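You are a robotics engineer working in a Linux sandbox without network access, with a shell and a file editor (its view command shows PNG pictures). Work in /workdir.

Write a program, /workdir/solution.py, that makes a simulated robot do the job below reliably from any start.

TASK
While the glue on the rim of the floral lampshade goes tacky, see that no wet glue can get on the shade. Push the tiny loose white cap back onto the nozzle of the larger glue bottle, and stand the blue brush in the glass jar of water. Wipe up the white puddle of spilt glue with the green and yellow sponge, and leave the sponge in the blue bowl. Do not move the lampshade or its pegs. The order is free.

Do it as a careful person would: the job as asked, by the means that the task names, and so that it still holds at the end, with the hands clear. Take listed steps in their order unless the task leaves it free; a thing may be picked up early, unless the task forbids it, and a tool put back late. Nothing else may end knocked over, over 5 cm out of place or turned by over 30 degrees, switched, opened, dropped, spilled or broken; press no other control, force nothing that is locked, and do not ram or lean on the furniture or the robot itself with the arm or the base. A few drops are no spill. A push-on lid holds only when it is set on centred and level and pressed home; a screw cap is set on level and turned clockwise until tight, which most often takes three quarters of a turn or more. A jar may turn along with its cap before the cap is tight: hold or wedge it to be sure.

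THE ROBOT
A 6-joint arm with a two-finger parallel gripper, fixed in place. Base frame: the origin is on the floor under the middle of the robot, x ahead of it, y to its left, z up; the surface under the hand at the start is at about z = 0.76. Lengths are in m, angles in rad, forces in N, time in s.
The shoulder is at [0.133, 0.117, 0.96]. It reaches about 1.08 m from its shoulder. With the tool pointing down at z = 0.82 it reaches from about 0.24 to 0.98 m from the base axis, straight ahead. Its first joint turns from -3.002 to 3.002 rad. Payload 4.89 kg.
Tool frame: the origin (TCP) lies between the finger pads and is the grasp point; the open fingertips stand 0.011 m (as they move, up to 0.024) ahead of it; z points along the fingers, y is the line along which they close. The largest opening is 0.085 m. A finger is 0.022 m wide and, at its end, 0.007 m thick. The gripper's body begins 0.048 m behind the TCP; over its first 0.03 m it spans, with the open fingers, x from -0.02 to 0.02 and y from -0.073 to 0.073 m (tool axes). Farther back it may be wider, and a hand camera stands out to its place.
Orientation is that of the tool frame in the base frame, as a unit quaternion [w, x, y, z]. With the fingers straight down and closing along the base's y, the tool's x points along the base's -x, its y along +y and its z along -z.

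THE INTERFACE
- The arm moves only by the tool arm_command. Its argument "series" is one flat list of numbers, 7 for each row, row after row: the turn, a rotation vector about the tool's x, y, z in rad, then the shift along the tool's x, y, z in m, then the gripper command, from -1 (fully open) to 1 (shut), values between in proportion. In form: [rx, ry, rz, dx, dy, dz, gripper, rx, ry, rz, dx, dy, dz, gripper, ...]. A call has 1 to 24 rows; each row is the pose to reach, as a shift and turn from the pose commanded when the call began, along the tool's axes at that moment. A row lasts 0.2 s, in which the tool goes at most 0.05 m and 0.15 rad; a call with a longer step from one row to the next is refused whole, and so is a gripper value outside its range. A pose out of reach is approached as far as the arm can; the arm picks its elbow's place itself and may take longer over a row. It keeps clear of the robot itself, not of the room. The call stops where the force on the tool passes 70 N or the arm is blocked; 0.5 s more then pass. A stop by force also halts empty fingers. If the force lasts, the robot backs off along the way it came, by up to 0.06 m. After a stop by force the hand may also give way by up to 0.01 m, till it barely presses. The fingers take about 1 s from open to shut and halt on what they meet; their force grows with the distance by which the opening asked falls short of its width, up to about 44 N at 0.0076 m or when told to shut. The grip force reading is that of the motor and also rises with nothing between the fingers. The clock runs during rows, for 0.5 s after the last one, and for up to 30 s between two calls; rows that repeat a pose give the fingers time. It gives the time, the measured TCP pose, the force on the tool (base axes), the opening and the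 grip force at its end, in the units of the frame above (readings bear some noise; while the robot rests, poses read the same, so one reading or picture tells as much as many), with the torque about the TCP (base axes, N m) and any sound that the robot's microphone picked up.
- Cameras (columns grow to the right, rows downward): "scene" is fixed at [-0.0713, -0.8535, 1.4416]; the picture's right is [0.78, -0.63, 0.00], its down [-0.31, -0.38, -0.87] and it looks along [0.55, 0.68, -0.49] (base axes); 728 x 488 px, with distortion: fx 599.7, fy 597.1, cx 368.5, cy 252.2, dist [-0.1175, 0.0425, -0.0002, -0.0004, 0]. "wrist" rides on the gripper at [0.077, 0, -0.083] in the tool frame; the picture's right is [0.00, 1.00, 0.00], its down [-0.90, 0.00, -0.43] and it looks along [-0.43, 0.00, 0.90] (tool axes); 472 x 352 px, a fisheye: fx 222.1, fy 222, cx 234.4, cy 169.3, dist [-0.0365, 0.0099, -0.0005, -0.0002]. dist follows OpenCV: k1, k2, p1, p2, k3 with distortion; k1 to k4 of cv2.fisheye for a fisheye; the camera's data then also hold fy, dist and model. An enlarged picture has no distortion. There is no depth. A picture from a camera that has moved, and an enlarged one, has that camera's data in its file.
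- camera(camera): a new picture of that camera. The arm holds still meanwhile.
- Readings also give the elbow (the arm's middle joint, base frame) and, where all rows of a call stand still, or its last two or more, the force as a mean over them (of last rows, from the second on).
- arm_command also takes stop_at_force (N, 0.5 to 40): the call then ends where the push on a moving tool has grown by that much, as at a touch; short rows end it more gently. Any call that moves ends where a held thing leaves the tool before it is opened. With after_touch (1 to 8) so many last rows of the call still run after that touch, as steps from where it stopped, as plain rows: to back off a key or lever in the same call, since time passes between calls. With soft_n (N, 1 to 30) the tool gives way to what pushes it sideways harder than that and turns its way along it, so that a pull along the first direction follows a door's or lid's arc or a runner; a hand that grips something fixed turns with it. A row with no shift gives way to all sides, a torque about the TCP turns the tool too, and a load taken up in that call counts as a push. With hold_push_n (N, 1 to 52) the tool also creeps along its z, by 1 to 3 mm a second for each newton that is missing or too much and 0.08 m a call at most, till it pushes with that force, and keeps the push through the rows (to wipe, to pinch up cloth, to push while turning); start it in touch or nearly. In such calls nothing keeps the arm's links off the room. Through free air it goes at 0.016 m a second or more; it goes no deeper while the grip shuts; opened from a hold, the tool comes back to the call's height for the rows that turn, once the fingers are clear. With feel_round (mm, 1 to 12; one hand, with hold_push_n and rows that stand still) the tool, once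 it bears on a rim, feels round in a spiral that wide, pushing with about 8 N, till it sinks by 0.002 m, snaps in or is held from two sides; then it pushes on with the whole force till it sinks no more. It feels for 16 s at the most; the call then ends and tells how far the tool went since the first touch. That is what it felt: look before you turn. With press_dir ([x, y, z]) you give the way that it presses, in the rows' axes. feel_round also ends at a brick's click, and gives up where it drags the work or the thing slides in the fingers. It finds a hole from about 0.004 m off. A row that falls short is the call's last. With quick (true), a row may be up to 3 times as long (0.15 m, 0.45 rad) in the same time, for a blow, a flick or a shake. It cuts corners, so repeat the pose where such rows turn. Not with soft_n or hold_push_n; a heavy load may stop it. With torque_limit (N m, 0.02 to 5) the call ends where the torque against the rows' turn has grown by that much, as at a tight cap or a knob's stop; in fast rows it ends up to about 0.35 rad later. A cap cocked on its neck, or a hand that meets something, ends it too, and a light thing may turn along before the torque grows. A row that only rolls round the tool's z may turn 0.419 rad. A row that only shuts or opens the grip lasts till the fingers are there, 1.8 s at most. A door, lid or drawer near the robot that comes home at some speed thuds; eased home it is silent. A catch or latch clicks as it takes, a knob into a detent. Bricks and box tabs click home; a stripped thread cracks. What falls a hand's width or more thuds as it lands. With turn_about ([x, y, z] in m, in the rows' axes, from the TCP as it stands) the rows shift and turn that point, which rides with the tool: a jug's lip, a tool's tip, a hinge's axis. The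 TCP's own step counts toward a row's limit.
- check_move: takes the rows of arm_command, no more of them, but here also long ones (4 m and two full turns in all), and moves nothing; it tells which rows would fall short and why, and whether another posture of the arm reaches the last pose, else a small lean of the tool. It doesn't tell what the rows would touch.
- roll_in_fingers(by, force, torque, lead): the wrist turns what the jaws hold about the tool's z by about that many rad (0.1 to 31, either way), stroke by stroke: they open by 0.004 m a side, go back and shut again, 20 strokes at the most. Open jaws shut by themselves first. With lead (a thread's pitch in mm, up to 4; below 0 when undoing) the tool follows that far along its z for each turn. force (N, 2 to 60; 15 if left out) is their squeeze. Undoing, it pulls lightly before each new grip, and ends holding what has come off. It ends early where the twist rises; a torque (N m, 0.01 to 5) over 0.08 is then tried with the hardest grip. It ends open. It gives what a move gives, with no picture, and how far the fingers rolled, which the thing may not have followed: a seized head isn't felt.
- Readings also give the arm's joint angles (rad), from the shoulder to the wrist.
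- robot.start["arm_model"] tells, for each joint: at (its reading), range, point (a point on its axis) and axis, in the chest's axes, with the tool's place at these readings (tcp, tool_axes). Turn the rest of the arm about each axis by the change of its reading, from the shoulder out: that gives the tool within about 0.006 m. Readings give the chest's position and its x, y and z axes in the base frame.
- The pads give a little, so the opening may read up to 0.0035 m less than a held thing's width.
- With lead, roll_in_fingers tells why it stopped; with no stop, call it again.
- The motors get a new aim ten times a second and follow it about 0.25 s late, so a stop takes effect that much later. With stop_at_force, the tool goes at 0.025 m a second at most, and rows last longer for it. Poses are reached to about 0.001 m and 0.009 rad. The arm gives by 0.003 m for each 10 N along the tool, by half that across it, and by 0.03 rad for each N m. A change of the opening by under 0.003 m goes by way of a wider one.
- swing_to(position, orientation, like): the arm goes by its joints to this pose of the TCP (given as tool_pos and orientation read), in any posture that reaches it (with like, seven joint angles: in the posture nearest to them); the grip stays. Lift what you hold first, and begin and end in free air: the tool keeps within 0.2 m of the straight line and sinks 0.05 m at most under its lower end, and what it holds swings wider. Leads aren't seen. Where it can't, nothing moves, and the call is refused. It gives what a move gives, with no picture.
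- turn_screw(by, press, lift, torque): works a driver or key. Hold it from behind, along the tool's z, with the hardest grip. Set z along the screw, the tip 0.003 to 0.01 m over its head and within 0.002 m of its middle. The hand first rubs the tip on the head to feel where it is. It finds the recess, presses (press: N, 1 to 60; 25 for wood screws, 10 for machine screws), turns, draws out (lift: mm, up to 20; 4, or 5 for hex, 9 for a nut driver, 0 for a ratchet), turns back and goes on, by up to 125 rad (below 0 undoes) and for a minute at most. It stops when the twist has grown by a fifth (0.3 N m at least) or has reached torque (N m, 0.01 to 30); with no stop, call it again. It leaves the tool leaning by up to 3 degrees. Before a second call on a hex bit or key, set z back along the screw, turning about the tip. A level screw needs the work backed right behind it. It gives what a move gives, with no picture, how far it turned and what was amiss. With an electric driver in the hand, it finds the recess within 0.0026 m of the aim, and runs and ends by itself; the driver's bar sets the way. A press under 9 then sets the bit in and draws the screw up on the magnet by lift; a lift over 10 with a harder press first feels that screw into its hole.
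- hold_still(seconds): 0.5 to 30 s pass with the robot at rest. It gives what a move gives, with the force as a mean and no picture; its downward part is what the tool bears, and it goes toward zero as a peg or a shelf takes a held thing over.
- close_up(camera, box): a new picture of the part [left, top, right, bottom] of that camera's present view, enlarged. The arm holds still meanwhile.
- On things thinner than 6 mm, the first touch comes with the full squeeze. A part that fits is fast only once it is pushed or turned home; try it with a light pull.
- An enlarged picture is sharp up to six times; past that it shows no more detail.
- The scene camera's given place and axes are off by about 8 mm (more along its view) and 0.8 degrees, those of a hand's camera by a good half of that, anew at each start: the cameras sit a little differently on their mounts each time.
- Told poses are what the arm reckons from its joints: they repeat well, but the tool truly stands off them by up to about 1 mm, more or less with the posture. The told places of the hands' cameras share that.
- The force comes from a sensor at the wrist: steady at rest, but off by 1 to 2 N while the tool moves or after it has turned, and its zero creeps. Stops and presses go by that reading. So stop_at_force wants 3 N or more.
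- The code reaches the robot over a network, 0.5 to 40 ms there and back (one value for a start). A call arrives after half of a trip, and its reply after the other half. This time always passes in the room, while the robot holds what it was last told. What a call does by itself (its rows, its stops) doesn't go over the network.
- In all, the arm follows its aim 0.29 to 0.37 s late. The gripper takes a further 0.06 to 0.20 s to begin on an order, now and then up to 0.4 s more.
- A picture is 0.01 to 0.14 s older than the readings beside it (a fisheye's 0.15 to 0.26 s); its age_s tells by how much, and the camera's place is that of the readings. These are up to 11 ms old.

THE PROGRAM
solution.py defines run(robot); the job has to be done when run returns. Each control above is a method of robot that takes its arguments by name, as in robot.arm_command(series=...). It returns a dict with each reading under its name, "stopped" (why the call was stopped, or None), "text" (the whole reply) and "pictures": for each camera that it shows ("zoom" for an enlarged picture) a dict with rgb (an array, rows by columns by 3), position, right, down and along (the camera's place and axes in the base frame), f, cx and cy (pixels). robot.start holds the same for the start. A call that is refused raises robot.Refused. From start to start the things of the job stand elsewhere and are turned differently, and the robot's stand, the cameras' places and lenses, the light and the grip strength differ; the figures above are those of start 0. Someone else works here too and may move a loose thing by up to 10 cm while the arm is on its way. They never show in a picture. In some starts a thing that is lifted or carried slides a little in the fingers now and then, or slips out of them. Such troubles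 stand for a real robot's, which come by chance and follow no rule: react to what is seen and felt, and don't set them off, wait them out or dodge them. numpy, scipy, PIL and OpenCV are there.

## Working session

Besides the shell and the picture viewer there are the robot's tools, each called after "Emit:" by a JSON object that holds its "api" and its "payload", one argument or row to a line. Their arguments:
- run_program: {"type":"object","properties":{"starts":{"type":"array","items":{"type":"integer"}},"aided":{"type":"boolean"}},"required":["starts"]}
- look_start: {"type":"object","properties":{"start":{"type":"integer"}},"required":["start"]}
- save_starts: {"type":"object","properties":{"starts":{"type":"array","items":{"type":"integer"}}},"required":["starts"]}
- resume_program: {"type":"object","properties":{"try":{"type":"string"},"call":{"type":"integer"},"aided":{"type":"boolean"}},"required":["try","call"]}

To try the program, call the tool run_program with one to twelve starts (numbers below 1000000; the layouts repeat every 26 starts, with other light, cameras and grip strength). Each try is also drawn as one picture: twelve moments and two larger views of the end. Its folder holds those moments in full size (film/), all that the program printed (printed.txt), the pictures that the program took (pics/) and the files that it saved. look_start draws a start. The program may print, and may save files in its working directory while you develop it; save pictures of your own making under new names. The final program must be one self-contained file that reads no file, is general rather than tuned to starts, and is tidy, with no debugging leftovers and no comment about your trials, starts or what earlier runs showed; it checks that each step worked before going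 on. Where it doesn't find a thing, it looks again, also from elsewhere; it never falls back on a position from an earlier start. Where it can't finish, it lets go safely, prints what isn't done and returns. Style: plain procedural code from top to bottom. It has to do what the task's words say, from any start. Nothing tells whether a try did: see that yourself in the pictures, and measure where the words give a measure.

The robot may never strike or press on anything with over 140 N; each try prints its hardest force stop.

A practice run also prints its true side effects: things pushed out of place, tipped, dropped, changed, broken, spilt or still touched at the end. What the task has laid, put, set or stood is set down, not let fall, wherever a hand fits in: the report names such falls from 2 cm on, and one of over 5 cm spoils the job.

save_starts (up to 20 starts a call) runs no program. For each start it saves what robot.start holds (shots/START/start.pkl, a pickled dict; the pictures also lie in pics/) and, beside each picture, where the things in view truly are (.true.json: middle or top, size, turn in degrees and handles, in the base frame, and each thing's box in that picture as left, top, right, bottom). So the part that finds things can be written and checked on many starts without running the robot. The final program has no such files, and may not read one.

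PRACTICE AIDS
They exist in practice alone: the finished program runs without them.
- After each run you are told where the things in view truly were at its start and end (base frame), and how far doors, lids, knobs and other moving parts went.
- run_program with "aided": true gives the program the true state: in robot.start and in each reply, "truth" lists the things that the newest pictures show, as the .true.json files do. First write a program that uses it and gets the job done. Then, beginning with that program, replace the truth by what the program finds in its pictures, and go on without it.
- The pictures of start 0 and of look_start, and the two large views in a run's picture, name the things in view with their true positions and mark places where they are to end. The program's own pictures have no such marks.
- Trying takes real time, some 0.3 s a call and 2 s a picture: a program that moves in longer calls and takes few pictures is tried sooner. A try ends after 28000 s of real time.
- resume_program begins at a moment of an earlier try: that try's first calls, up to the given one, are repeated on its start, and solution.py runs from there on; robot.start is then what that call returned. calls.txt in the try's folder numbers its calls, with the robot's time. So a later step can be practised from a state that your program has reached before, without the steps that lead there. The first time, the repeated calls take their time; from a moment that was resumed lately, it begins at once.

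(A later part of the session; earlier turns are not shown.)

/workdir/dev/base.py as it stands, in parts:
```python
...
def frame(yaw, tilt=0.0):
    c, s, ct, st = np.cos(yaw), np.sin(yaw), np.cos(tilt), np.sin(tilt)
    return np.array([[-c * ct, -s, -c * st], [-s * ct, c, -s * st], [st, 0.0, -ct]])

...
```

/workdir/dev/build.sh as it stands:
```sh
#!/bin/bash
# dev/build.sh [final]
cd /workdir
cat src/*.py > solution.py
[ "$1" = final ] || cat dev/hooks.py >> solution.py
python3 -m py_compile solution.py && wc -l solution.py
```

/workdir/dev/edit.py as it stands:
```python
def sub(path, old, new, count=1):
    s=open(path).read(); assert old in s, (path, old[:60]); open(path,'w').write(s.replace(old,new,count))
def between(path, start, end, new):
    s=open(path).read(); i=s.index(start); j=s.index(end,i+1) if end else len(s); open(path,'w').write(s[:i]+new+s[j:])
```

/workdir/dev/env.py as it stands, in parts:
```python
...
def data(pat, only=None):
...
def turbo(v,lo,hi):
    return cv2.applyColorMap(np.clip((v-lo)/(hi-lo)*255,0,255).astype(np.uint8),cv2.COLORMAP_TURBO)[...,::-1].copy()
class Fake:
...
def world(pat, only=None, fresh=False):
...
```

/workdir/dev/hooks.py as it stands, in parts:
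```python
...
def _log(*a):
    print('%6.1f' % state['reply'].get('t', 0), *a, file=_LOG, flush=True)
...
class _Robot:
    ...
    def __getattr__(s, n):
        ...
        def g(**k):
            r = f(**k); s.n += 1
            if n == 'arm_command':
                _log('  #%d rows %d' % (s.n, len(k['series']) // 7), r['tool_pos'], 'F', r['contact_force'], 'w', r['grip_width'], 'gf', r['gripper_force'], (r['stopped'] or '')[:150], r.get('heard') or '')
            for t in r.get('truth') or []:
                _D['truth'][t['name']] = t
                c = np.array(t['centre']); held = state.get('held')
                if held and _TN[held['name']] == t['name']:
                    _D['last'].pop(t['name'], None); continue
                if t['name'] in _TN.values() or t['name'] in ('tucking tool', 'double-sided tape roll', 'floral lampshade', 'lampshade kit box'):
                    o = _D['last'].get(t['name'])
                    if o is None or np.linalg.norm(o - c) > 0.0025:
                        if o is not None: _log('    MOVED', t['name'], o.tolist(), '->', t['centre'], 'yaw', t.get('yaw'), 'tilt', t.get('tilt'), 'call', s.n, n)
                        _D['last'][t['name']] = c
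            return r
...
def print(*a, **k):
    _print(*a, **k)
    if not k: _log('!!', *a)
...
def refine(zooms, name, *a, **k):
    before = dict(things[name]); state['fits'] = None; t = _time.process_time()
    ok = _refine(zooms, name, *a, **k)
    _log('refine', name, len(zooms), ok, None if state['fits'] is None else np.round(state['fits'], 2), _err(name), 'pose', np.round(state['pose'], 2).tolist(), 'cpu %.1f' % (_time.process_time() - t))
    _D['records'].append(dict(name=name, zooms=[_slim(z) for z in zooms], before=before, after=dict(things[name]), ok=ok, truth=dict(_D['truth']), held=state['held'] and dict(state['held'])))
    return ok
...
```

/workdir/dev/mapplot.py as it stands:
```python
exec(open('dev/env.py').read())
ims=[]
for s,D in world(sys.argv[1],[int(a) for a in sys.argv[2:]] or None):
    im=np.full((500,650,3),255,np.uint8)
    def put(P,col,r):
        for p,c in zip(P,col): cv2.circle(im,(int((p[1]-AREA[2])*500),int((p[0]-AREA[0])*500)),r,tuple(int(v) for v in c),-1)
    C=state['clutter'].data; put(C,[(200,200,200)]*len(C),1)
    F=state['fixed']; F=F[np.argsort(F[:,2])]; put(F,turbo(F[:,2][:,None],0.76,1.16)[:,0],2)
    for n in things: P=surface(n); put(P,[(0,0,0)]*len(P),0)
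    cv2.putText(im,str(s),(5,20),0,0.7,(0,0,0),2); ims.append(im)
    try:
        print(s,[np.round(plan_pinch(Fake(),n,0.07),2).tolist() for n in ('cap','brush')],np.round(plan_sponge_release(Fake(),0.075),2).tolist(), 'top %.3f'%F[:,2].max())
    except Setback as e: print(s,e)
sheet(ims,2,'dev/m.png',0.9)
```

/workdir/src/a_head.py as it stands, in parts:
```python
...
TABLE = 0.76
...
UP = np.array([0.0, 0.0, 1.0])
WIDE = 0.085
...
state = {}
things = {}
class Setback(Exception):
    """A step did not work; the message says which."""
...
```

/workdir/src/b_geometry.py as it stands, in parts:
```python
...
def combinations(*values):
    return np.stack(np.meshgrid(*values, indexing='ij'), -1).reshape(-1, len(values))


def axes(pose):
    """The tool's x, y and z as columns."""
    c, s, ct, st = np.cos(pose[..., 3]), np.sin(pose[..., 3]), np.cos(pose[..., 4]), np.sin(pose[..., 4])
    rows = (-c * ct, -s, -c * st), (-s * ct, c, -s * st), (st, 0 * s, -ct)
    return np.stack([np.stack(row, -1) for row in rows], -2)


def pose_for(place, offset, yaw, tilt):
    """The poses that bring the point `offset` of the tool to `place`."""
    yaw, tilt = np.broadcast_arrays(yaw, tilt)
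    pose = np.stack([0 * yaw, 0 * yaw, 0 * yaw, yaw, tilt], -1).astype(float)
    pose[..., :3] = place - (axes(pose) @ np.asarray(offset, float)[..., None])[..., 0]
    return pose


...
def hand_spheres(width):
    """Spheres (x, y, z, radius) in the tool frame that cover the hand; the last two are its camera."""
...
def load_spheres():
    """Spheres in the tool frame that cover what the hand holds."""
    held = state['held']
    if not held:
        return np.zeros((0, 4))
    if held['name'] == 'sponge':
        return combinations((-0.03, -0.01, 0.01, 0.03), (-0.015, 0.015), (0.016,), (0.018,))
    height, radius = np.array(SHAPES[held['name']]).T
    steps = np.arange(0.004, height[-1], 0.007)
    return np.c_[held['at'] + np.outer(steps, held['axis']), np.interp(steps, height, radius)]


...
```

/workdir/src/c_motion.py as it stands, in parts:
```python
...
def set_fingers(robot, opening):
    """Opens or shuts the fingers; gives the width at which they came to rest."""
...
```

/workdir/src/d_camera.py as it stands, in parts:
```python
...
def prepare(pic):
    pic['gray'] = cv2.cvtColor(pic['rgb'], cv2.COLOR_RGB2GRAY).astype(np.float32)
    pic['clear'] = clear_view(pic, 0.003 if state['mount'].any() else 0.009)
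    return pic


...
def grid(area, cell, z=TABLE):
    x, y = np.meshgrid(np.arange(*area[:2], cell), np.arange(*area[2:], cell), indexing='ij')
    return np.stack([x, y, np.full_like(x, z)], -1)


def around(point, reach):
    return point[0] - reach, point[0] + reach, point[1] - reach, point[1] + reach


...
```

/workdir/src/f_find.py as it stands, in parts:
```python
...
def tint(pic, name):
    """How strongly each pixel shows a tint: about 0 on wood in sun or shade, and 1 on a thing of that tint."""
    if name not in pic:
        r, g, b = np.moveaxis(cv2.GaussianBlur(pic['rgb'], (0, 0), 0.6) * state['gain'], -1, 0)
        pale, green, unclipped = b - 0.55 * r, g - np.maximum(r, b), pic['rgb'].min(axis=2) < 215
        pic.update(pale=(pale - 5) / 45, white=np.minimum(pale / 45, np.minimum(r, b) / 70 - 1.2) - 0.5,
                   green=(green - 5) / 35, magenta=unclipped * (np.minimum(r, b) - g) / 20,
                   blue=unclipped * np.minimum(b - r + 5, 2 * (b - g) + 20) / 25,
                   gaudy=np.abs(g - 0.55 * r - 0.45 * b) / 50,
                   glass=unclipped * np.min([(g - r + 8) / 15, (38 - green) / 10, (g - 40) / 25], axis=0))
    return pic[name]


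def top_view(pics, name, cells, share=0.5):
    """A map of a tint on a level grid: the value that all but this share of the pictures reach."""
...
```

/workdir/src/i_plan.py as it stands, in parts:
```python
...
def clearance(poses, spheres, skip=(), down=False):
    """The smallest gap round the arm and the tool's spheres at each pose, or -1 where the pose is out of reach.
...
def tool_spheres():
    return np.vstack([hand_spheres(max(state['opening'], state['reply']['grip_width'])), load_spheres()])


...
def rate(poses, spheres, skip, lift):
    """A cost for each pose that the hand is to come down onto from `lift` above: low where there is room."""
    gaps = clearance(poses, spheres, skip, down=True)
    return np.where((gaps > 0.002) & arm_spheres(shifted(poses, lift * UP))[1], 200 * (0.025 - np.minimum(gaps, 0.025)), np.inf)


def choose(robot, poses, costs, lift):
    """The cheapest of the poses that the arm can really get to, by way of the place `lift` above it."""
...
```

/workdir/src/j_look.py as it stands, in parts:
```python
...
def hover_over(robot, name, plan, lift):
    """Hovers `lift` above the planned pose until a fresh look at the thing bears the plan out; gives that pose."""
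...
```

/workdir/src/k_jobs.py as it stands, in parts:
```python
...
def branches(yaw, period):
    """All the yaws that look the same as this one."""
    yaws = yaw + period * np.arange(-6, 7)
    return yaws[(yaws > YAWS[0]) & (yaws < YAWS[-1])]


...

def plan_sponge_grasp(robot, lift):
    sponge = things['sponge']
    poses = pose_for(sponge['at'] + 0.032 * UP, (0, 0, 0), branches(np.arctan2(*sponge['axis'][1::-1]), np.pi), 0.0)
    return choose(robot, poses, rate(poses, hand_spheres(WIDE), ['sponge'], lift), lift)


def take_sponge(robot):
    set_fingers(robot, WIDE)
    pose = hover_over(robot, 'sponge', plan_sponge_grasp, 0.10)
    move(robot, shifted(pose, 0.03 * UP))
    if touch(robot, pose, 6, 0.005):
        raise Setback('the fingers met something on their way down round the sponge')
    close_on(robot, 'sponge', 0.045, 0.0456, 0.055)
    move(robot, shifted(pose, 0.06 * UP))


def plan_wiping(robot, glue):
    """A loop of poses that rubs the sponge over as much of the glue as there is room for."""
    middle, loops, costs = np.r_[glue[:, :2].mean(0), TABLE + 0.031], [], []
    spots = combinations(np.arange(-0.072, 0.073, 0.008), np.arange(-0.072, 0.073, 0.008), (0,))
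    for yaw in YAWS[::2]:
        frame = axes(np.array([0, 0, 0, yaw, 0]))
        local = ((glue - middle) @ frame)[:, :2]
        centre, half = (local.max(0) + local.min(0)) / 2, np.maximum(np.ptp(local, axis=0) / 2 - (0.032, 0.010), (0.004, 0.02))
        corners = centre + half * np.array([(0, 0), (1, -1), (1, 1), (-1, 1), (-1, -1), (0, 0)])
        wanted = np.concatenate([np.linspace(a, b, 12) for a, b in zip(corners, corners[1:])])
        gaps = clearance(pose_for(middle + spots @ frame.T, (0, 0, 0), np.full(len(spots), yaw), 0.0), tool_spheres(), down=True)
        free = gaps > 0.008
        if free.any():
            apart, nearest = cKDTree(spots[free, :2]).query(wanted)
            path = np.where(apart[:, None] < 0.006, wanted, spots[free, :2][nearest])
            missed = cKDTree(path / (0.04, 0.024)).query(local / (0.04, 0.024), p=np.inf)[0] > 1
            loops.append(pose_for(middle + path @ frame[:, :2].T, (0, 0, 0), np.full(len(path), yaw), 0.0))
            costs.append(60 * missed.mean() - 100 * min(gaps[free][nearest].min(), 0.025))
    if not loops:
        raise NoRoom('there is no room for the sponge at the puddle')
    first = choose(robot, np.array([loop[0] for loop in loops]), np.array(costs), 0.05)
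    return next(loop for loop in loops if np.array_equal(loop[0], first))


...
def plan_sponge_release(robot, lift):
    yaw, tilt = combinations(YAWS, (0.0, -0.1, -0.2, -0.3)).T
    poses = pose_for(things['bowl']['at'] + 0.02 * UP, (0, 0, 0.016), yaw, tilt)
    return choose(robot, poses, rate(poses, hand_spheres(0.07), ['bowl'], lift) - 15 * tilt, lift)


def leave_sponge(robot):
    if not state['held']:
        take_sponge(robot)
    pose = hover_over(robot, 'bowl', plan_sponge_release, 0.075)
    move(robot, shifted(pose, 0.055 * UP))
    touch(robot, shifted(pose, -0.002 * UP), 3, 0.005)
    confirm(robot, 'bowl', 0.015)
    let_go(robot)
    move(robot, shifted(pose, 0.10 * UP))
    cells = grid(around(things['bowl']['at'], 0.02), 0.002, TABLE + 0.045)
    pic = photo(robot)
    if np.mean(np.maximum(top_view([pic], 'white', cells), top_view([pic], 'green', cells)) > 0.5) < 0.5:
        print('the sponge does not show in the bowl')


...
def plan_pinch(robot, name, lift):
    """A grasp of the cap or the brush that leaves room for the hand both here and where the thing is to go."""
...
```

Emit:
{"api": "run_program", "payload": {
  "starts": [1,4,24,5,8,10,22,25],
  "aided": true
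}}

```text
start 1: the program ran to its end; ended at 297 s after 221 calls; force stops 0; side effects: none; picture: runs/017_start1/film.png
truly, at the start (base frame, m): glue nozzle middle [0.851, -0.166, 0.919], turned -106.0 degrees; glue brush middle [0.323, -0.152, 0.764], turned 49.0 degrees; brush jar middle [0.729, -0.282, 0.805], turned -92.0 degrees; sponge middle [0.57, -0.48, 0.776]; water bowl middle [0.415, -0.51, 0.783], turned -75.0 degrees; double-sided tape roll middle [0.65, -0.18, 0.766], turned -90.0 degrees; tucking tool middle [0.636, -0.382, 0.765], turned -65.0 degrees; large glue bottle middle [0.851, -0.166, 0.834], turned -106.0 degrees; nozzle cap middle [0.7, -0.45, 0.774], turned -90.0 degrees; kit box lid middle [0.922, -0.389, 0.914], turned to 0.0 degrees (shut 0.0, open 170.0); lampshade kit box middle [0.937, -0.371, 0.914], turned -52.0 degrees; lining panel middle [0.635, 0.0, 0.76], turned -86.0 degrees
truly, at the end (base frame, m): glue nozzle middle [0.852, -0.166, 0.919], turned -105.0 degrees; glue brush middle [0.729, -0.283, 0.858], turned -100.0 degrees; brush jar middle [0.729, -0.282, 0.805], turned -92.0 degrees; sponge middle [0.416, -0.51, 0.79]; water bowl middle [0.415, -0.51, 0.783], turned -75.0 degrees; tucking tool middle [0.636, -0.382, 0.765], turned -65.0 degrees; double-sided tape roll middle [0.65, -0.18, 0.766], turned -90.0 degrees; nozzle cap middle [0.852, -0.166, 0.934], turned -138.0 degrees
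truly, parts that move: kit box lid turns from 0 (shut) to 170 (open) degrees: 0 at the start, 0 to 0 on the way, 0 at the end; peg lever turns from 0 (shut) to 15 (open) degrees: 7.3 at the start, 7.3 to 7.3 on the way, 7.3 at the end; peg lever turns from 0 (shut) to 15 (open) degrees: 7.3 at the start, 7.3 to 7.3 on the way, 7.3 at the end; peg lever turns from 0 (shut) to 15 (open) degrees: 7.3 at the start, 7.3 to 7.3 on the way, 7.3 at the end; peg lever turns from 0 (shut) to 15 (open) degrees: -0 at the start, -0 to -0 on the way, -0 at the end; peg lever turns from 0 (shut) to 15 (open) degrees: 7.3 at the start, 7.3 to 7.3 on the way, 7.3 at the end; lamp switch turns from -11 (shut) to 11 (open) degrees: -11 at the start, -11 to -11 on the way, -11 at the end; peg lever turns from 0 (shut) to 15 (open) degrees: -0 at the start, -0 to -0 on the way, -0 at the end

start 4: the program ran to its end; ended at 351 s after 275 calls; force stops 0; side effects: none; picture: runs/017_start4/film.png
truly, at the start (base frame, m): glue nozzle middle [0.747, -0.562, 0.919], turned 96.0 degrees; glue brush middle [0.487, -0.179, 0.764], turned 105.0 degrees; brush jar middle [0.535, -0.331, 0.805], turned 70.0 degrees; sponge middle [0.57, -0.53, 0.776]; water bowl middle [0.45, -0.837, 0.783], turned -20.0 degrees; lining panel middle [0.635, -0.05, 0.76], turned -86.0 degrees; light bulb middle [0.865, 0.05, 1.087], turned -90.0 degrees; shade ring middle [0.865, 0.05, 1.03], turned -90.0 degrees; swing tag middle [0.61, 0.14, 0.76], turned -10.0 degrees; double-sided tape roll middle [0.65, -0.23, 0.766], turned -90.0 degrees; lamp switch middle [0.815, 0.05, 0.796], turned to -11.0 degrees (shut -11.0, open 11.0); wooden lamp base middle [0.865, 0.05, 0.909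], turned -90.0 degrees; ink pad lid middle [0.62, 0.246, 0.775], turned to -0.0 degrees (shut 0.0, open 115.0); ink pad middle [0.62, 0.25, 0.767], turned -5.0 degrees; rubber stamp middle [0.72, 0.25, 0.792], turned -75.0 degrees
truly, at the end (base frame, m): glue nozzle middle [0.747, -0.562, 0.919], turned 96.0 degrees; glue brush middle [0.525, -0.349, 0.846], turned 60.0 degrees; brush jar middle [0.535, -0.331, 0.805], turned 70.0 degrees; sponge middle [0.451, -0.838, 0.79]; water bowl middle [0.45, -0.837, 0.783], turned -20.0 degrees; nozzle cap middle [0.747, -0.562, 0.934], turned -90.0 degrees; double-sided tape roll middle [0.65, -0.23, 0.766], turned -90.0 degrees; tucking tool middle [0.636, -0.431, 0.765], turned -65.0 degrees
truly, parts that move: lamp switch turns from -11 (shut) to 11 (open) degrees: -11 at the start, -11 to -11 on the way, -11 at the end; ink pad lid turns from 0 (shut) to 115 (open) degrees: -0 at the start, -0 to -0 on the way, -0 at the end; peg lever turns from 0 (shut) to 15 (open) degrees: 7.3 at the start, 7.3 to 7.3 on the way, 7.3 at the end; peg lever turns from 0 (shut) to 15 (open) degrees: 7.3 at the start, 7.3 to 7.3 on the way, 7.3 at the end; peg lever turns from 0 (shut) to 15 (open) degrees: 7.3 at the start, 7.3 to 7.3 on the way, 7.3 at the end; kit box lid turns from 0 (shut) to 170 (open) degrees: 0 at the start, 0 to 0 on the way, 0 at the end; peg lever turns from 0 (shut) to 15 (open) degrees: 7.3 at the start, 7.3 to 7.3 on the way, 7.3 at the end; peg lever turns from 0 (shut) to 15 (open) degrees: -0 at the start, -0 to -0 on the way, -0 at the end
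stand_brush: the brush is not where it was

start 24: the program ran to its end; ended at 226 s after 233 calls; force stops 0; side effects: sponge was laid on the spill, not wiped over it; picture: runs/017_start24/film.png
truly, at the start (base frame, m): glue nozzle middle [0.616, -0.559, 0.919], turned -10.0 degrees; glue brush middle [0.306, -0.235, 0.764], turned -81.0 degrees; brush jar middle [0.503, -0.303, 0.805], turned -91.0 degrees; sponge middle [0.52, -0.53, 0.776]; water bowl middle [0.337, -0.791, 0.783], turned -134.0 degrees
truly, at the end (base frame, m): glue nozzle middle [0.618, -0.56, 0.919], turned -13.0 degrees; glue brush middle [0.306, -0.235, 0.764], turned -81.0 degrees; brush jar middle [0.503, -0.303, 0.805], turned -91.0 degrees; sponge middle [0.52, -0.53, 0.776]; water bowl middle [0.337, -0.791, 0.783], turned -134.0 degrees; nozzle cap middle [0.618, -0.56, 0.934], turned -103.0 degrees; double-sided tape roll middle [0.6, -0.23, 0.766], turned -90.0 degrees; tucking tool middle [0.586, -0.431, 0.765], turned -65.0 degrees; large glue bottle middle [0.618, -0.56, 0.834], turned -13.0 degrees
truly, parts that move: kit box lid turns from 0 (shut) to 170 (open) degrees: 0 at the start, 0 to 0 on the way, 0 at the end; lamp switch turns from -11 (shut) to 11 (open) degrees: -11 at the start, -11 to -11 on the way, -11 at the end; peg lever turns from 0 (shut) to 15 (open) degrees: 7.3 at the start, 7.3 to 7.3 on the way, 7.3 at the end; peg lever turns from 0 (shut) to 15 (open) degrees: 7.3 at the start, 7.3 to 7.3 on the way, 7.3 at the end; peg lever turns from 0 (shut) to 15 (open) degrees: 7.3 at the start, 7.3 to 7.3 on the way, 7.3 at the end; peg lever turns from 0 (shut) to 15 (open) degrees: 7.3 at the start, 7.3 to 7.3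 on the way, 7.3 at the end; peg lever turns from 0 (shut) to 15 (open) degrees: 7.3 at the start, 7.3 to 7.3 on the way, 7.3 at the end; peg lever turns from 0 (shut) to 15 (open) degrees: -0 at the start, -0 to -0 on the way, -0 at the end
wipe_puddle: there is no room for the hand
wipe_puddle: there is no room for the hand
wipe_puddle: there is no room for the hand
wipe_puddle: there is no room for the hand
wipe_puddle: there is no room for the hand
NOT DONE wipe_puddle
leave_sponge: there is no room for the hand
leave_sponge: there is no room for the hand
leave_sponge: there is no room for the hand
leave_sponge: there is no room for the hand
leave_sponge: there is no room for the hand
NOT DONE leave_sponge
stand_brush: there is no room for the hand
stand_brush: there is no room for the hand
stand_brush: there is no room for the hand
stand_brush: there is no room for the hand
stand_brush: there is no room for the hand
NOT DONE stand_brush

start 5: the program ran to its end; ended at 309 s after 222 calls; force stops 0; side effects: none; picture: runs/017_start5/film.png
truly, at the start (base frame, m): glue nozzle middle [0.888, -0.113, 0.919], turned -172.0 degrees; glue brush middle [0.408, -0.289, 0.764], turned -71.0 degrees; brush jar middle [0.589, -0.207, 0.805], turned -39.0 degrees; sponge middle [0.62, -0.43, 0.776]; water bowl middle [0.487, -0.593, 0.783], turned 58.0 degrees; double-sided tape roll middle [0.7, -0.13, 0.766], turned -90.0 degrees; tucking tool middle [0.686, -0.332, 0.765], turned -65.0 degrees; lining panel middle [0.685, 0.05, 0.76], turned -86.0 degrees
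truly, at the end (base frame, m): glue nozzle middle [0.889, -0.114, 0.919], turned -171.0 degrees; glue brush middle [0.595, -0.23, 0.854], turned 104.0 degrees; brush jar middle [0.589, -0.207, 0.805], turned -39.0 degrees; sponge middle [0.487, -0.593, 0.79]; water bowl middle [0.487, -0.593, 0.783], turned 58.0 degrees; tucking tool middle [0.686, -0.332, 0.765], turned -65.0 degrees
truly, parts that move: peg lever turns from 0 (shut) to 15 (open) degrees: 7.3 at the start, 7.3 to 7.3 on the way, 7.3 at the end; peg lever turns from 0 (shut) to 15 (open) degrees: 7.3 at the start, 7.3 to 7.3 on the way, 7.3 at the end; peg lever turns from 0 (shut) to 15 (open) degrees: -0 at the start, -0 to -0 on the way, -0 at the end; peg lever turns from 0 (shut) to 15 (open) degrees: -0 at the start, -0 to -0 on the way, -0 at the end; peg lever turns from 0 (shut) to 15 (open) degrees: 7.3 at the start, 7.3 to 7.3 on the way, 7.3 at the end; kit box lid turns from 0 (shut) to 170 (open) degrees: 0 at the start, 0 to 0 on the way, 0 at the end; peg lever turns from 0 (shut) to 15 (open) degrees: 7.3 at the start, 7.3 to 7.3 on the way, 7.3 at the end; lamp switch turns from -11 (shut) to 11 (open) degrees: -11 at the start, -11 to -11 on the way, -11 at the end

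start 8: the program ran to its end; ended at 294 s after 222 calls; force stops 0; side effects: none; picture: runs/017_start8/film.png
truly, at the start (base frame, m): glue nozzle middle [0.913, -0.19, 0.919], turned 113.0 degrees; glue brush middle [0.442, -0.173, 0.764], turned -97.0 degrees; brush jar middle [0.599, -0.235, 0.805], turned -2.0 degrees; sponge middle [0.62, -0.48, 0.776]; water bowl middle [0.407, -0.462, 0.783], turned -171.0 degrees
truly, at the end (base frame, m): glue nozzle middle [0.913, -0.19, 0.919], turned 113.0 degrees; glue brush middle [0.598, -0.237, 0.858], turned 89.0 degrees; brush jar middle [0.599, -0.235, 0.805], turned -2.0 degrees; sponge middle [0.407, -0.463, 0.79]; water bowl middle [0.407, -0.462, 0.783], turned -171.0 degrees; tucking tool middle [0.686, -0.382, 0.765], turned -65.0 degrees
truly, parts that move: peg lever turns from 0 (shut) to 15 (open) degrees: 7.3 at the start, 7.3 to 7.3 on the way, 7.3 at the end; peg lever turns from 0 (shut) to 15 (open) degrees: 7.3 at the start, 7.3 to 7.3 on the way, 7.3 at the end; peg lever turns from 0 (shut) to 15 (open) degrees: -0 at the start, -0 to -0 on the way, -0 at the end; peg lever turns from 0 (shut) to 15 (open) degrees: 7.3 at the start, -0 to 7.3 on the way, 7.3 at the end; peg lever turns from 0 (shut) to 15 (open) degrees: 7.3 at the start, 7.3 to 7.3 on the way, 7.3 at the end; kit box lid turns from 0 (shut) to 170 (open) degrees: 0 at the start, 0 to 0 on the way, 0 at the end; lamp switch turns from -11 (shut) to 11 (open) degrees: -11 at the start, -11 to -11 on the way, -11 at the end; peg lever turns from 0 (shut) to 15 (open) degrees: -0 at the start, -0 to -0 on the way, -0 at the end

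start 10: the program ran to its end; ended at 303 s after 224 calls; force stops 0; side effects: none; picture: runs/017_start10/film.png
truly, at the start (base frame, m): glue nozzle middle [0.699, -0.55, 0.919], turned 90.0 degrees; glue brush middle [0.357, -0.174, 0.764], turned 176.0 degrees; brush jar middle [0.546, -0.283, 0.805], turned -101.0 degrees; sponge middle [0.57, -0.53, 0.776]; water bowl middle [0.344, -0.764, 0.783], turned 41.0 degrees
truly, at the end (base frame, m): glue nozzle middle [0.699, -0.55, 0.919], turned 90.0 degrees; glue brush middle [0.544, -0.282, 0.858], turned -1.0 degrees; brush jar middle [0.546, -0.283, 0.805], turned -101.0 degrees; sponge middle [0.343, -0.77, 0.792]; water bowl middle [0.344, -0.764, 0.783], turned 41.0 degrees; nozzle cap middle [0.699, -0.55, 0.934], turned -90.0 degrees; double-sided tape roll middle [0.65, -0.23, 0.766], turned -90.0 degrees; tucking tool middle [0.636, -0.432, 0.765], turned -65.0 degrees
truly, parts that move: peg lever turns from 0 (shut) to 15 (open) degrees: 7.3 at the start, 7.3 to 7.3 on the way, 7.3 at the end; peg lever turns from 0 (shut) to 15 (open) degrees: 7.3 at the start, 7.3 to 7.3 on the way, 7.3 at the end; kit box lid turns from 0 (shut) to 170 (open) degrees: 0 at the start, 0 to 0 on the way, 0 at the end; peg lever turns from 0 (shut) to 15 (open) degrees: 7.3 at the start, 7.3 to 7.3 on the way, 7.3 at the end; lamp switch turns from -11 (shut) to 11 (open) degrees: -11 at the start, -11 to -11 on the way, -11 at the end; peg lever turns from 0 (shut) to 15 (open) degrees: -0 at the start, -0 to -0 on the way, -0 at the end; peg lever turns from 0 (shut) to 15 (open) degrees: -0 at the start, -0 to -0 on the way, -0 at the end; peg lever turns from 0 (shut)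 to 15 (open) degrees: 7.3 at the start, 7.3 to 7.3 on the way, 7.3 at the end
the sponge does not show in the bowl

start 22: the program ran to its end; ended at 299 s after 223 calls; force stops 0; side effects: none; picture: runs/017_start22/film.png
truly, at the start (base frame, m): glue nozzle middle [0.722, -0.51, 0.919], turned -159.0 degrees; glue brush middle [0.428, -0.144, 0.764], turned -159.0 degrees; brush jar middle [0.56, -0.27, 0.805], turned -90.0 degrees; sponge middle [0.57, -0.48, 0.776]; water bowl middle [0.43, -0.63, 0.783], turned 51.0 degrees
truly, at the end (base frame, m): glue nozzle middle [0.722, -0.511, 0.919], turned -159.0 degrees; glue brush middle [0.558, -0.271, 0.858], turned 15.0 degrees; brush jar middle [0.56, -0.27, 0.805], turned -90.0 degrees; sponge middle [0.43, -0.63, 0.791]; water bowl middle [0.43, -0.63, 0.783], turned 51.0 degrees; nozzle cap middle [0.722, -0.511, 0.934], turned -78.0 degrees; tucking tool middle [0.636, -0.382, 0.765], turned -65.0 degrees; double-sided tape roll middle [0.65, -0.18, 0.766], turned -90.0 degrees
truly, parts that move: peg lever turns from 0 (shut) to 15 (open) degrees: 7.3 at the start, 7.3 to 7.3 on the way, 7.3 at the end; peg lever turns from 0 (shut) to 15 (open) degrees: 7.3 at the start, 7.3 to 7.3 on the way, 7.3 at the end; peg lever turns from 0 (shut) to 15 (open) degrees: -0 at the start, -0 to -0 on the way, -0 at the end; peg lever turns from 0 (shut) to 15 (open) degrees: 7.3 at the start, 7.3 to 7.3 on the way, 7.3 at the end; kit box lid turns from 0 (shut) to 170 (open) degrees: 0 at the start, 0 to 0 on the way, 0 at the end; peg lever turns from 0 (shut) to 15 (open) degrees: 7.3 at the start, 7.3 to 7.3 on the way, 7.3 at the end; lamp switch turns from -11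 (shut) to 11 (open) degrees: -11 at the start, -11 to -11 on the way, -11 at the end; peg lever turns from 0 (shut) to 15 (open) degrees: -0 at the start, -0 to -0 on the way, -0 at the end

start 25: the program ran to its end; ended at 312 s after 302 calls; force stops 0; side effects: sponge was laid on the spill, not wiped over it; picture: runs/017_start25/film.png
truly, at the start (base frame, m): glue nozzle middle [0.799, -0.528, 0.919], turned 4.0 degrees; glue brush middle [0.356, -0.291, 0.764], turned -106.0 degrees; brush jar middle [0.61, -0.32, 0.805], turned -90.0 degrees; sponge middle [0.622, -0.543, 0.776]; water bowl middle [0.376, -0.535, 0.783], turned -3.0 degrees; double-sided tape roll middle [0.7, -0.23, 0.766], turned -90.0 degrees; lining panel middle [0.685, -0.05, 0.76], turned -86.0 degrees; tucking tool middle [0.686, -0.432, 0.765], turned -65.0 degrees; light bulb middle [0.915, 0.05, 1.087], turned -90.0 degrees; shade ring middle [0.915, 0.05, 1.03], turned -90.0 degrees
truly, at the end (base frame, m): glue nozzle middle [0.799, -0.528, 0.919], turned 4.0 degrees; glue brush middle [0.609, -0.322, 0.858], turned 75.0 degrees; brush jar middle [0.61, -0.32, 0.805], turned -90.0 degrees; sponge middle [0.622, -0.543, 0.776]; water bowl middle [0.376, -0.535, 0.783], turned -3.0 degrees; nozzle cap middle [0.799, -0.528, 0.934], turned -89.0 degrees; double-sided tape roll middle [0.7, -0.23, 0.766], turned -90.0 degrees
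truly, parts that move: peg lever turns from 0 (shut) to 15 (open) degrees: 7.3 at the start, 7.3 to 7.3 on the way, 7.3 at the end; peg lever turns from 0 (shut) to 15 (open) degrees: 7.3 at the start, 7.3 to 7.3 on the way, 7.3 at the end; peg lever turns from 0 (shut) to 15 (open) degrees: 7.3 at the start, 7.3 to 7.3 on the way, 7.3 at the end; kit box lid turns from 0 (shut) to 170 (open) degrees: 0 at the start, 0 to 0 on the way, 0 at the end; peg lever turns from 0 (shut) to 15 (open) degrees: 7.3 at the start, 7.3 to 7.3 on the way, 7.3 at the end; lamp switch turns from -11 (shut) to 11 (open) degrees: -11 at the start, -11 to -11 on the way, -11 at the end; peg lever turns from 0 (shut) to 15 (open) degrees: -0 at the start, -0 to -0 on the way, -0 at the end; peg lever turns from 0 (shut) to 15 (open) degrees: -0 at the start, -0 to -0 on the way, -0 at the end
wipe_puddle: the sponge is not where it was
wipe_puddle: the sponge is not where it was
wipe_puddle: the sponge is not where it was
wipe_puddle: the sponge is not where it was
wipe_puddle: the sponge is not where it was
NOT DONE wipe_puddle
leave_sponge: the sponge is not where it was
leave_sponge: the sponge is not where it was
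leave_sponge: the sponge is not where it was
leave_sponge: the sponge is not where it was
leave_sponge: the sponge is not where it was
NOT DONE leave_sponge
```

```bash
cd /workdir; cat > dev/t13.py <<'E'
exec(open('dev/env.py').read())
ims=[]
for s,D in data('runs/017_start*',(25,10,22)):
    state['gain']=D['gain']
    if s==25: P=[D['photos'][1]]
    else:
        k=max(i for i,p in enumerate(D['photos']) if p['held'] and p['held']['name']=='sponge'); P=D['photos'][k:k+2]
    for p in P:
        prepare(p); im=p['rgb'].copy(); im[p['clear']==0]//=2; cv2.putText(im,'%d n%d'%(s,p['n']),(3,15),0,0.5,(255,255,0),1); ims.append(im)
    if s==25: ims.append(turbo(tint(p,'green'),0,1))
sheet(ims,3,'dev/m.png',0.9)
E
python3 dev/t13.py; grep -h 'refine' runs/017_start*/log.txt | awk '{k=$3" "$4" "$5; f=$6; gsub(/[\[\]]/,"",f); a[k]=a[k]" "f} END{for(k in a) print k":"a[k]}' | sort | cut -c1-200; grep -h 'in hand \(cap\|brush\)' runs/017_start*/log.txt | awk '{a[$4]=a[$4]" "$6 $7 $8 "t" $10} END{for(k in a) print k":"a[k]}'; grep -H 'MOVED\|snap' runs/017_start*/log.txt | cut -c10-150 | grep -v 'brush.*tilt [1-9]'
```

```text
bottle 1 True: 0.68 0.61 0.55 0.55 0.71 0.72 0.75 0.67
bottle 2 True: 0.54 0.67 0.45 0.46 0.75 0.69 0.47 0.64
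bowl 1 True: 0.88 0.83 0.89 0.88 0.86 0.87 0.9 0.86 0.85 0.87 0.87 0.85
brush 1 False: 0.02 0.03
brush 1 True: 0.79 0.7 0.75 0.69 0.79 0.72 0.88 0.85 0.8 0.73 0.85 0.73 0.9 0.88 0.87 0.81
brush 2 False: 0.09
brush 2 True: 0.68
cap 1 True: 0.73 0.82 0.65 0.65 0.68 0.63 0.6 0.52 0.79 0.7 0.78 0.86 0.77 0.79 0.77 0.82
jar 1 True: 0.69 0.43 0.68 0.55 0.69 0.58 0.72 0.58 0.46 0.37 0.73 0.67 0.75 0.61
sponge 1 False: None
sponge 1 True: None None None None None None None None None None None None None None None None None None None None None None None None None None None None None None None None
cap: [0.2,0.5,-0.0]t0 [-1.1,0.1,1.3]t0 [-1.9,0.2,1.3]t0 [-1.0,0.2,1.1]t1 [-0.1,-0.7,0.3]t0 [1.3,0.5,-0.8]t0 [0.1,0.0,-0.1]t0 [-1.5,-0.7,-3.6]t2
brush: [4.4,-0.5,3.3]t90 [4.7,-1.1,3.1]t90 [3.2,0.0,2.7]t90 [2.9,0.0,3.2]t90 [2.4,0.1,3.1]t90 [2.1,0.1,3.4]t89 [3.5,0.3,1.9]t90 [3.3,-0.2,3.3]t90 [2.2,0.0,0.9]t90 [3.0,0.5,0.7]t90 [2.0,-0.5,1.6]t89 [2.9,0.1,2.1]t89 [2.4,-0.1,1.9]t90 [3.0,-0.0,1.7]t90
start1/log.txt: 116.3     MOVED sponge [0.57, -0.48, 0.776] -> [0.573, -0.48, 0.776] yaw None tilt None call 97 arm_command
start1/log.txt: 232.1   #174 rows 17 [0.8529, -0.1666, 0.9421] F [-3.0, 0.2, 22.3] w 0.0152 gf 33.0  snap
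start10/log.txt: 237.0   #175 rows 17 [0.6994, -0.5394, 0.9471] F [-0.3, 0.1, 2.0] w 0.0148 gf 42.1 stopped in row 17: the force on the tool 
start22/log.txt: 231.9   #175 rows 17 [0.7201, -0.5008, 0.945] F [-2.1, 0.6, 18.9] w 0.0149 gf 21.4  snap
start24/log.txt: 184.9   #153 rows 17 [0.6199, -0.5513, 0.9426] F [-0.2, 2.0, 16.1] w 0.0148 gf 21.3  snap
start25/log.txt: 246.7   #254 rows 17 [0.7907, -0.5226, 0.9485] F [0.1, -0.4, 2.7] w 0.0156 gf 35.1 stopped in row 17: the force on the tool 
start4/log.txt: 233.5   #174 rows 17 [0.7414, -0.5619, 0.9494] F [0.6, -0.3, 2.4] w 0.0149 gf 24.0 stopped in row 17: the force on the tool c
start4/log.txt: 251.2     MOVED glue brush [0.487, -0.179, 0.764] -> [0.439, -0.203, 0.764] yaw 125.0 tilt 0 call 187 arm_command
start4/log.txt: 252.3     MOVED glue brush [0.439, -0.203, 0.764] -> [0.41, -0.219, 0.764] yaw 136.0 tilt 0 call 188 arm_command
start5/log.txt: 243.1   #175 rows 17 [0.89, -0.1142, 0.9423] F [-1.6, -0.3, 19.8] w 0.0151 gf 32.7  snap
start8/log.txt: 228.1   #174 rows 17 [0.9103, -0.1836, 0.9439] F [-0.2, -0.2, 2.2] w 0.0148 gf 38.5 stopped in row 17: the force on the tool 
```

View /workdir/dev/m.png

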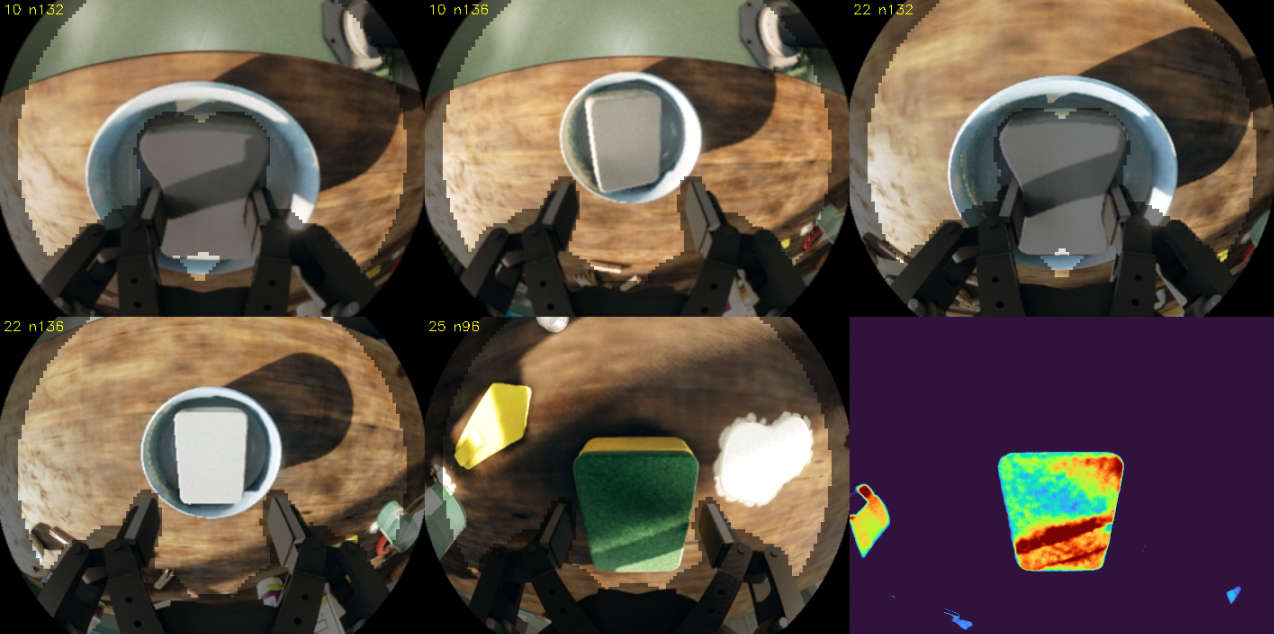

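```bash
cd /workdir && grep -c check_move runs/017_start24/calls.txt; tail -30 runs/017_start24/calls.txt | awk '{printf "%s ",$4}'; echo; sed -n '/> cap_bottle/,/> stand_brush/p' runs/017_start25/log.txt | grep -v choose | tail -24 | cut -c1-125
python3 - <<'E'
exec(open('dev/edit.py').read())
sub('src/f_find.py',"green=(green - 5) / 35,","green=(green - 2) / (0.25 * g + 5),")
between('src/k_jobs.py','def plan_sponge_grasp','def take_sponge','''def plan_sponge_grasp(robot, lift):
    sponge = things['sponge']
    yaw, askew, along, aside = combinations(branches(np.arctan2(*sponge['axis'][1::-1]), np.pi), (0, -0.1, 0.1),
                                            (0, -0.008, 0.008, -0.016, 0.016), (0, -0.003, 0.003)).T
    poses = pose_for(sponge['at'] + 0.032 * UP, np.c_[along, aside, 0 * along], yaw + askew, 0.0)
    costs = 15 * np.abs(askew) + 200 * np.abs(along) + 400 * np.abs(aside)
    return choose(robot, poses, costs + rate(poses, hand_spheres(state['opening']), ['sponge'], lift), lift)


''')
sub('src/k_jobs.py',"    set_fingers(robot, WIDE)\n    pose = hover_over(robot, 'sponge'","    set_fingers(robot, 0.076)\n    pose = hover_over(robot, 'sponge'")
sub('src/b_geometry.py',"        return combinations((-0.03, -0.01, 0.01, 0.03), (-0.015, 0.015), (0.016,), (0.018,))","        return combinations(held['at'][0] + np.array([-0.03, -0.01, 0.01, 0.03]), (-0.015, 0.015), (0.016,), (0.018,))")
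sub('src/k_jobs.py',"poses = pose_for(things['bowl']['at'] + 0.02 * UP, (0, 0, 0.016), yaw, tilt)","poses = pose_for(things['bowl']['at'] + 0.02 * UP, (state['held']['at'][0], 0, 0.016), yaw, tilt)")
sub('src/k_jobs.py',"""    middle, loops, costs = np.r_[glue[:, :2].mean(0), TABLE + 0.031], [], []
""","""    middle, loops, costs = np.r_[glue[:, :2].mean(0), TABLE + 0.031], [], []
    sponge = state['held']['at'] * (1, 0, 0)
""")
sub('src/k_jobs.py',"gaps = clearance(pose_for(middle + spots @ frame.T, (0, 0, 0), np.full(len(spots), yaw), 0.0), tool_spheres(), down=True)","poses = pose_for(middle + spots @ frame.T, sponge, np.full(len(spots), yaw), 0.0)\n        gaps = clearance(poses, tool_spheres(), down=True)")
sub('src/k_jobs.py',"middle + path @ frame[:, :2].T, (0, 0, 0), np.full","middle + path @ frame[:, :2].T, sponge, np.full")
sub('src/k_jobs.py',"""    if np.mean(np.maximum(top_view([pic], 'white', cells), top_view([pic], 'green', cells)) > 0.5) < 0.5:
        print('the sponge does not show in the bowl')
""","""    if np.mean((top_view([pic], 'pale', cells) > 0.3) & (top_view([pic], 'blue', cells) < 0.6)) < 0.6:
        state['last']['sponge'] = things['bowl']['at']
        raise Setback('the sponge does not show in the bowl')
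""")
sub('dev/hooks.py',"            for t in r.get('truth') or []:","            if n == 'check_move' and 'would fall short' in r: _log('   short', str(r['would fall short'])[:200])\n            for t in r.get('truth') or []:")
sub('dev/mapplot.py',"np.round(plan_sponge_release(Fake(),0.075),2).tolist(), ","")
E
cat > dev/t14.py <<'E'
exec(open('dev/env.py').read())
np.set_printoptions(precision=3,suppress=True,linewidth=200)
out=[];ok=[]
for s,D in data('runs/01[67]_start*'):
    state['gain']=D['gain']
    for r in D['records']:
        if r['name']=='sponge':
            things['sponge']=dict(r['before']); g=refine([prepare(z) for z in r['zooms']],'sponge'); ok.append(round(1000*things['sponge']['score']) if g else None)
    c=np.r_[D['truth']['water bowl']['centre'][:2],TABLE]; cells=grid(around(c,0.02),0.002,TABLE+0.045)
    K=[i for i,p in enumerate(D['photos']) if p['held'] and p['held']['name']=='sponge']
    f=lambda p:round(float(np.mean((top_view([prepare(p)],'pale',cells)>0.3)&(top_view([p],'blue',cells)<0.6))),2)
    if K: out.append((s,f(D['photos'][K[-1]+1]),max(f(p) for p in D['pics'] if np.linalg.norm(p['position'][:2]-c[:2])<0.3)))
print(ok); print(out)
for s,D in world('runs/017_start*',(24,)):
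    state['opening']=0.076; print(plan_sponge_grasp(Fake(),0.1))
    state['opening']=0.036; state['pose']=np.array([0.62,-0.55,1.0,-1.83,-0.52]); state['frame']=axes(state['pose']); print(plan_pinch(Fake(),'brush',0.07))
E
python3 dev/t14.py
```

```text
67
check_move check_move hold_still arm_command check_move check_move check_move check_move check_move check_move check_move check_move check_move check_move hold_still arm_command hold_still check_move check_move check_move check_move check_move check_move check_move check_move check_move check_move hold_still arm_command arm_command 
 221.4   #228 rows 12 [0.741, -0.4954, 0.8587] F [-1.4, -1.9, -0.9] w 0.0356 gf 0.2  
 225.7 refine cap 1 True [0.79] err [0.2, 1.0] pose [0.74, -0.5, 0.86, -0.52, -0.52] cpu 0.4
 225.7   #233 rows 1 [0.7423, -0.4941, 0.8591] F [-1.6, -1.7, -1.2] w 0.0356 gf 0.1  
 227.1   #234 rows 1 [0.7427, -0.4945, 0.8198] F [-1.5, -1.9, -1.2] w 0.0356 gf 0.2  
 227.9   #235 rows 8 [0.7428, -0.4939, 0.7891] F [0.1, 0.3, -0.1] w 0.0356 gf 0.0  
 230.1   #236 rows 1 [0.7428, -0.4939, 0.7893] F [0.0, 0.3, -0.1] w 0.0356 gf 0.0  
 230.9 > close_on cap 0.0 0.011 0.018
 230.9 > confirm cap 0.012
 231.9 refine cap 1 True [0.7] err [0.5, 0.9] pose [0.74, -0.49, 0.79, -0.52, -0.52] cpu 0.2
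 231.9   #239 rows 1 [0.7428, -0.4939, 0.7893] F [-0.1, 0.3, -0.1] w 0.0156 gf 34.3  
 233.4   #240 rows 2 [0.7427, -0.4939, 0.8492] F [0.4, -0.1, -1.0] w 0.0156 gf 34.4  
 234.4   #242 rows 7 [0.7911, -0.5216, 0.9929] F [0.1, 0.3, -0.3] w 0.0156 gf 34.7  
 237.6     in hand cap off [-0.1, -0.7, 0.3] tilt 0 yaw -89.0 hand [-30.0, -30.0] n 244
 237.6 refine bottle 1 True [0.71] err [0.1, 0.6] pose [0.79, -0.52, 0.99, -0.52, -0.52] cpu 0.3
 237.6   #248 rows 1 [0.7911, -0.5217, 0.993] F [0.1, 0.2, -0.2] w 0.0156 gf 35.2  
 238.9   #249 rows 1 [0.7912, -0.5222, 0.9761] F [0.4, 0.1, -0.2] w 0.0156 gf 34.6  
 240.8   #251 rows 1 [0.7913, -0.5223, 0.9763] F [0.4, 0.1, 0.0] w 0.0156 gf 34.7  
 241.6   #252 rows 19 [0.7915, -0.5227, 0.9497] F [-0.3, 0.2, 1.1] w 0.0156 gf 34.2 stopped in row 18: the force on the tool 
 246.7   #254 rows 17 [0.7907, -0.5226, 0.9485] F [0.1, -0.4, 2.7] w 0.0156 gf 35.1 stopped in row 17: the force on the tool 
 251.9   #256 rows 1 [0.7913, -0.5229, 0.9487] F [0.0, -0.7, 0.0] w 0.0156 gf 35.0  
 252.8 > let_go
 252.8   #257 rows 1 [0.7913, -0.5229, 0.9487] F [-0.1, -0.7, -0.4] w 0.0376 gf 0.0  
 254.0   #258 rows 2 [0.7908, -0.5225, 1.0072] F [-0.4, 0.0, -0.9] w 0.0376 gf 0.1  
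 255.0 > stand_brush
[-7, -3, -7, -7, -7, -5, -7, -5, -5, -5, -7, -3, -7, -3, -7, -7, -9, -7, -9, -7, -9, -7, -9, -7, -9, -7, -9, -7, -7, -7, -9, -8, -9, -8, -7, -7, -5]
[(1, 1.0, 1.0), (1, 1.0, 1.0), (4, 0.0, 0.0), (4, 1.0, 0.0), (5, 1.0, 0.42), (8, 1.0, 0.81), (10, 1.0, 0.0), (22, 1.0, 0.34), (24, 1.0, 0.04), (52, 1.0, 0.59)]
[ 0.519 -0.528  0.792 -1.571  0.   ]
[ 0.301 -0.206  0.787  1.724  0.175]
```

```bash
cd /workdir && dev/build.sh && sed -n '/> close_on cap/,/> let_go/p' runs/017_start8/log.txt | grep -v choose | cut -c1-120 | head -12; grep -B3 '> close_on cap' runs/017_start8/log.txt | cut -c1-120
```

```text
1230 solution.py
 210.1 > close_on cap 0.0 0.011 0.018
 210.1 > confirm cap 0.012
 211.1 refine cap 1 True [0.82] err [-0.9, 0.8] pose [0.74, -0.45, 0.79, 0.0, -0.35] cpu 0.2
 211.1   #159 rows 1 [0.7429, -0.4497, 0.7882] F [-0.3, -0.2, 0.1] w 0.0148 gf 38.8  
 212.8   #160 rows 2 [0.7429, -0.4498, 0.849] F [0.1, -0.1, -0.8] w 0.0148 gf 38.7  
 213.8   #162 rows 16 [0.9106, -0.1849, 0.9918] F [1.0, -1.5, -1.6] w 0.0148 gf 38.8  
 218.9     in hand cap off [-1.5, -0.7, -3.6] tilt 2 yaw -150.0 hand [-60.0, -20.0] n 164
 218.9 refine bottle 1 True [0.67] err [0.5, 0.6] pose [0.91, -0.18, 0.99, -1.05, -0.35] cpu 0.3
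 218.9   #168 rows 1 [0.9104, -0.1851, 0.9918] F [0.8, -1.0, -1.2] w 0.0148 gf 38.7  
 220.2   #169 rows 1 [0.9105, -0.185, 0.9748] F [1.5, -1.4, -1.2] w 0.0148 gf 39.0  
 222.0   #171 rows 1 [0.9108, -0.184, 0.9745] F [0.9, -1.8, -1.5] w 0.0148 gf 38.5  
 222.8   #172 rows 19 [0.9106, -0.1842, 0.9451] F [-0.7, 0.1, 1.5] w 0.0148 gf 39.0 stopped in row 19: the force on the 
 206.2   #154 rows 1 [0.743, -0.4498, 0.8186] F [-0.1, 2.5, 0.8] w 0.0356 gf 0.1  
 207.0   #155 rows 8 [0.743, -0.4499, 0.7894] F [0.2, -0.5, -0.3] w 0.0356 gf 0.0  
 209.3   #156 rows 1 [0.743, -0.4499, 0.7895] F [0.1, -0.4, -0.1] w 0.0356 gf 0.0  
 210.1 > close_on cap 0.0 0.011 0.018
```

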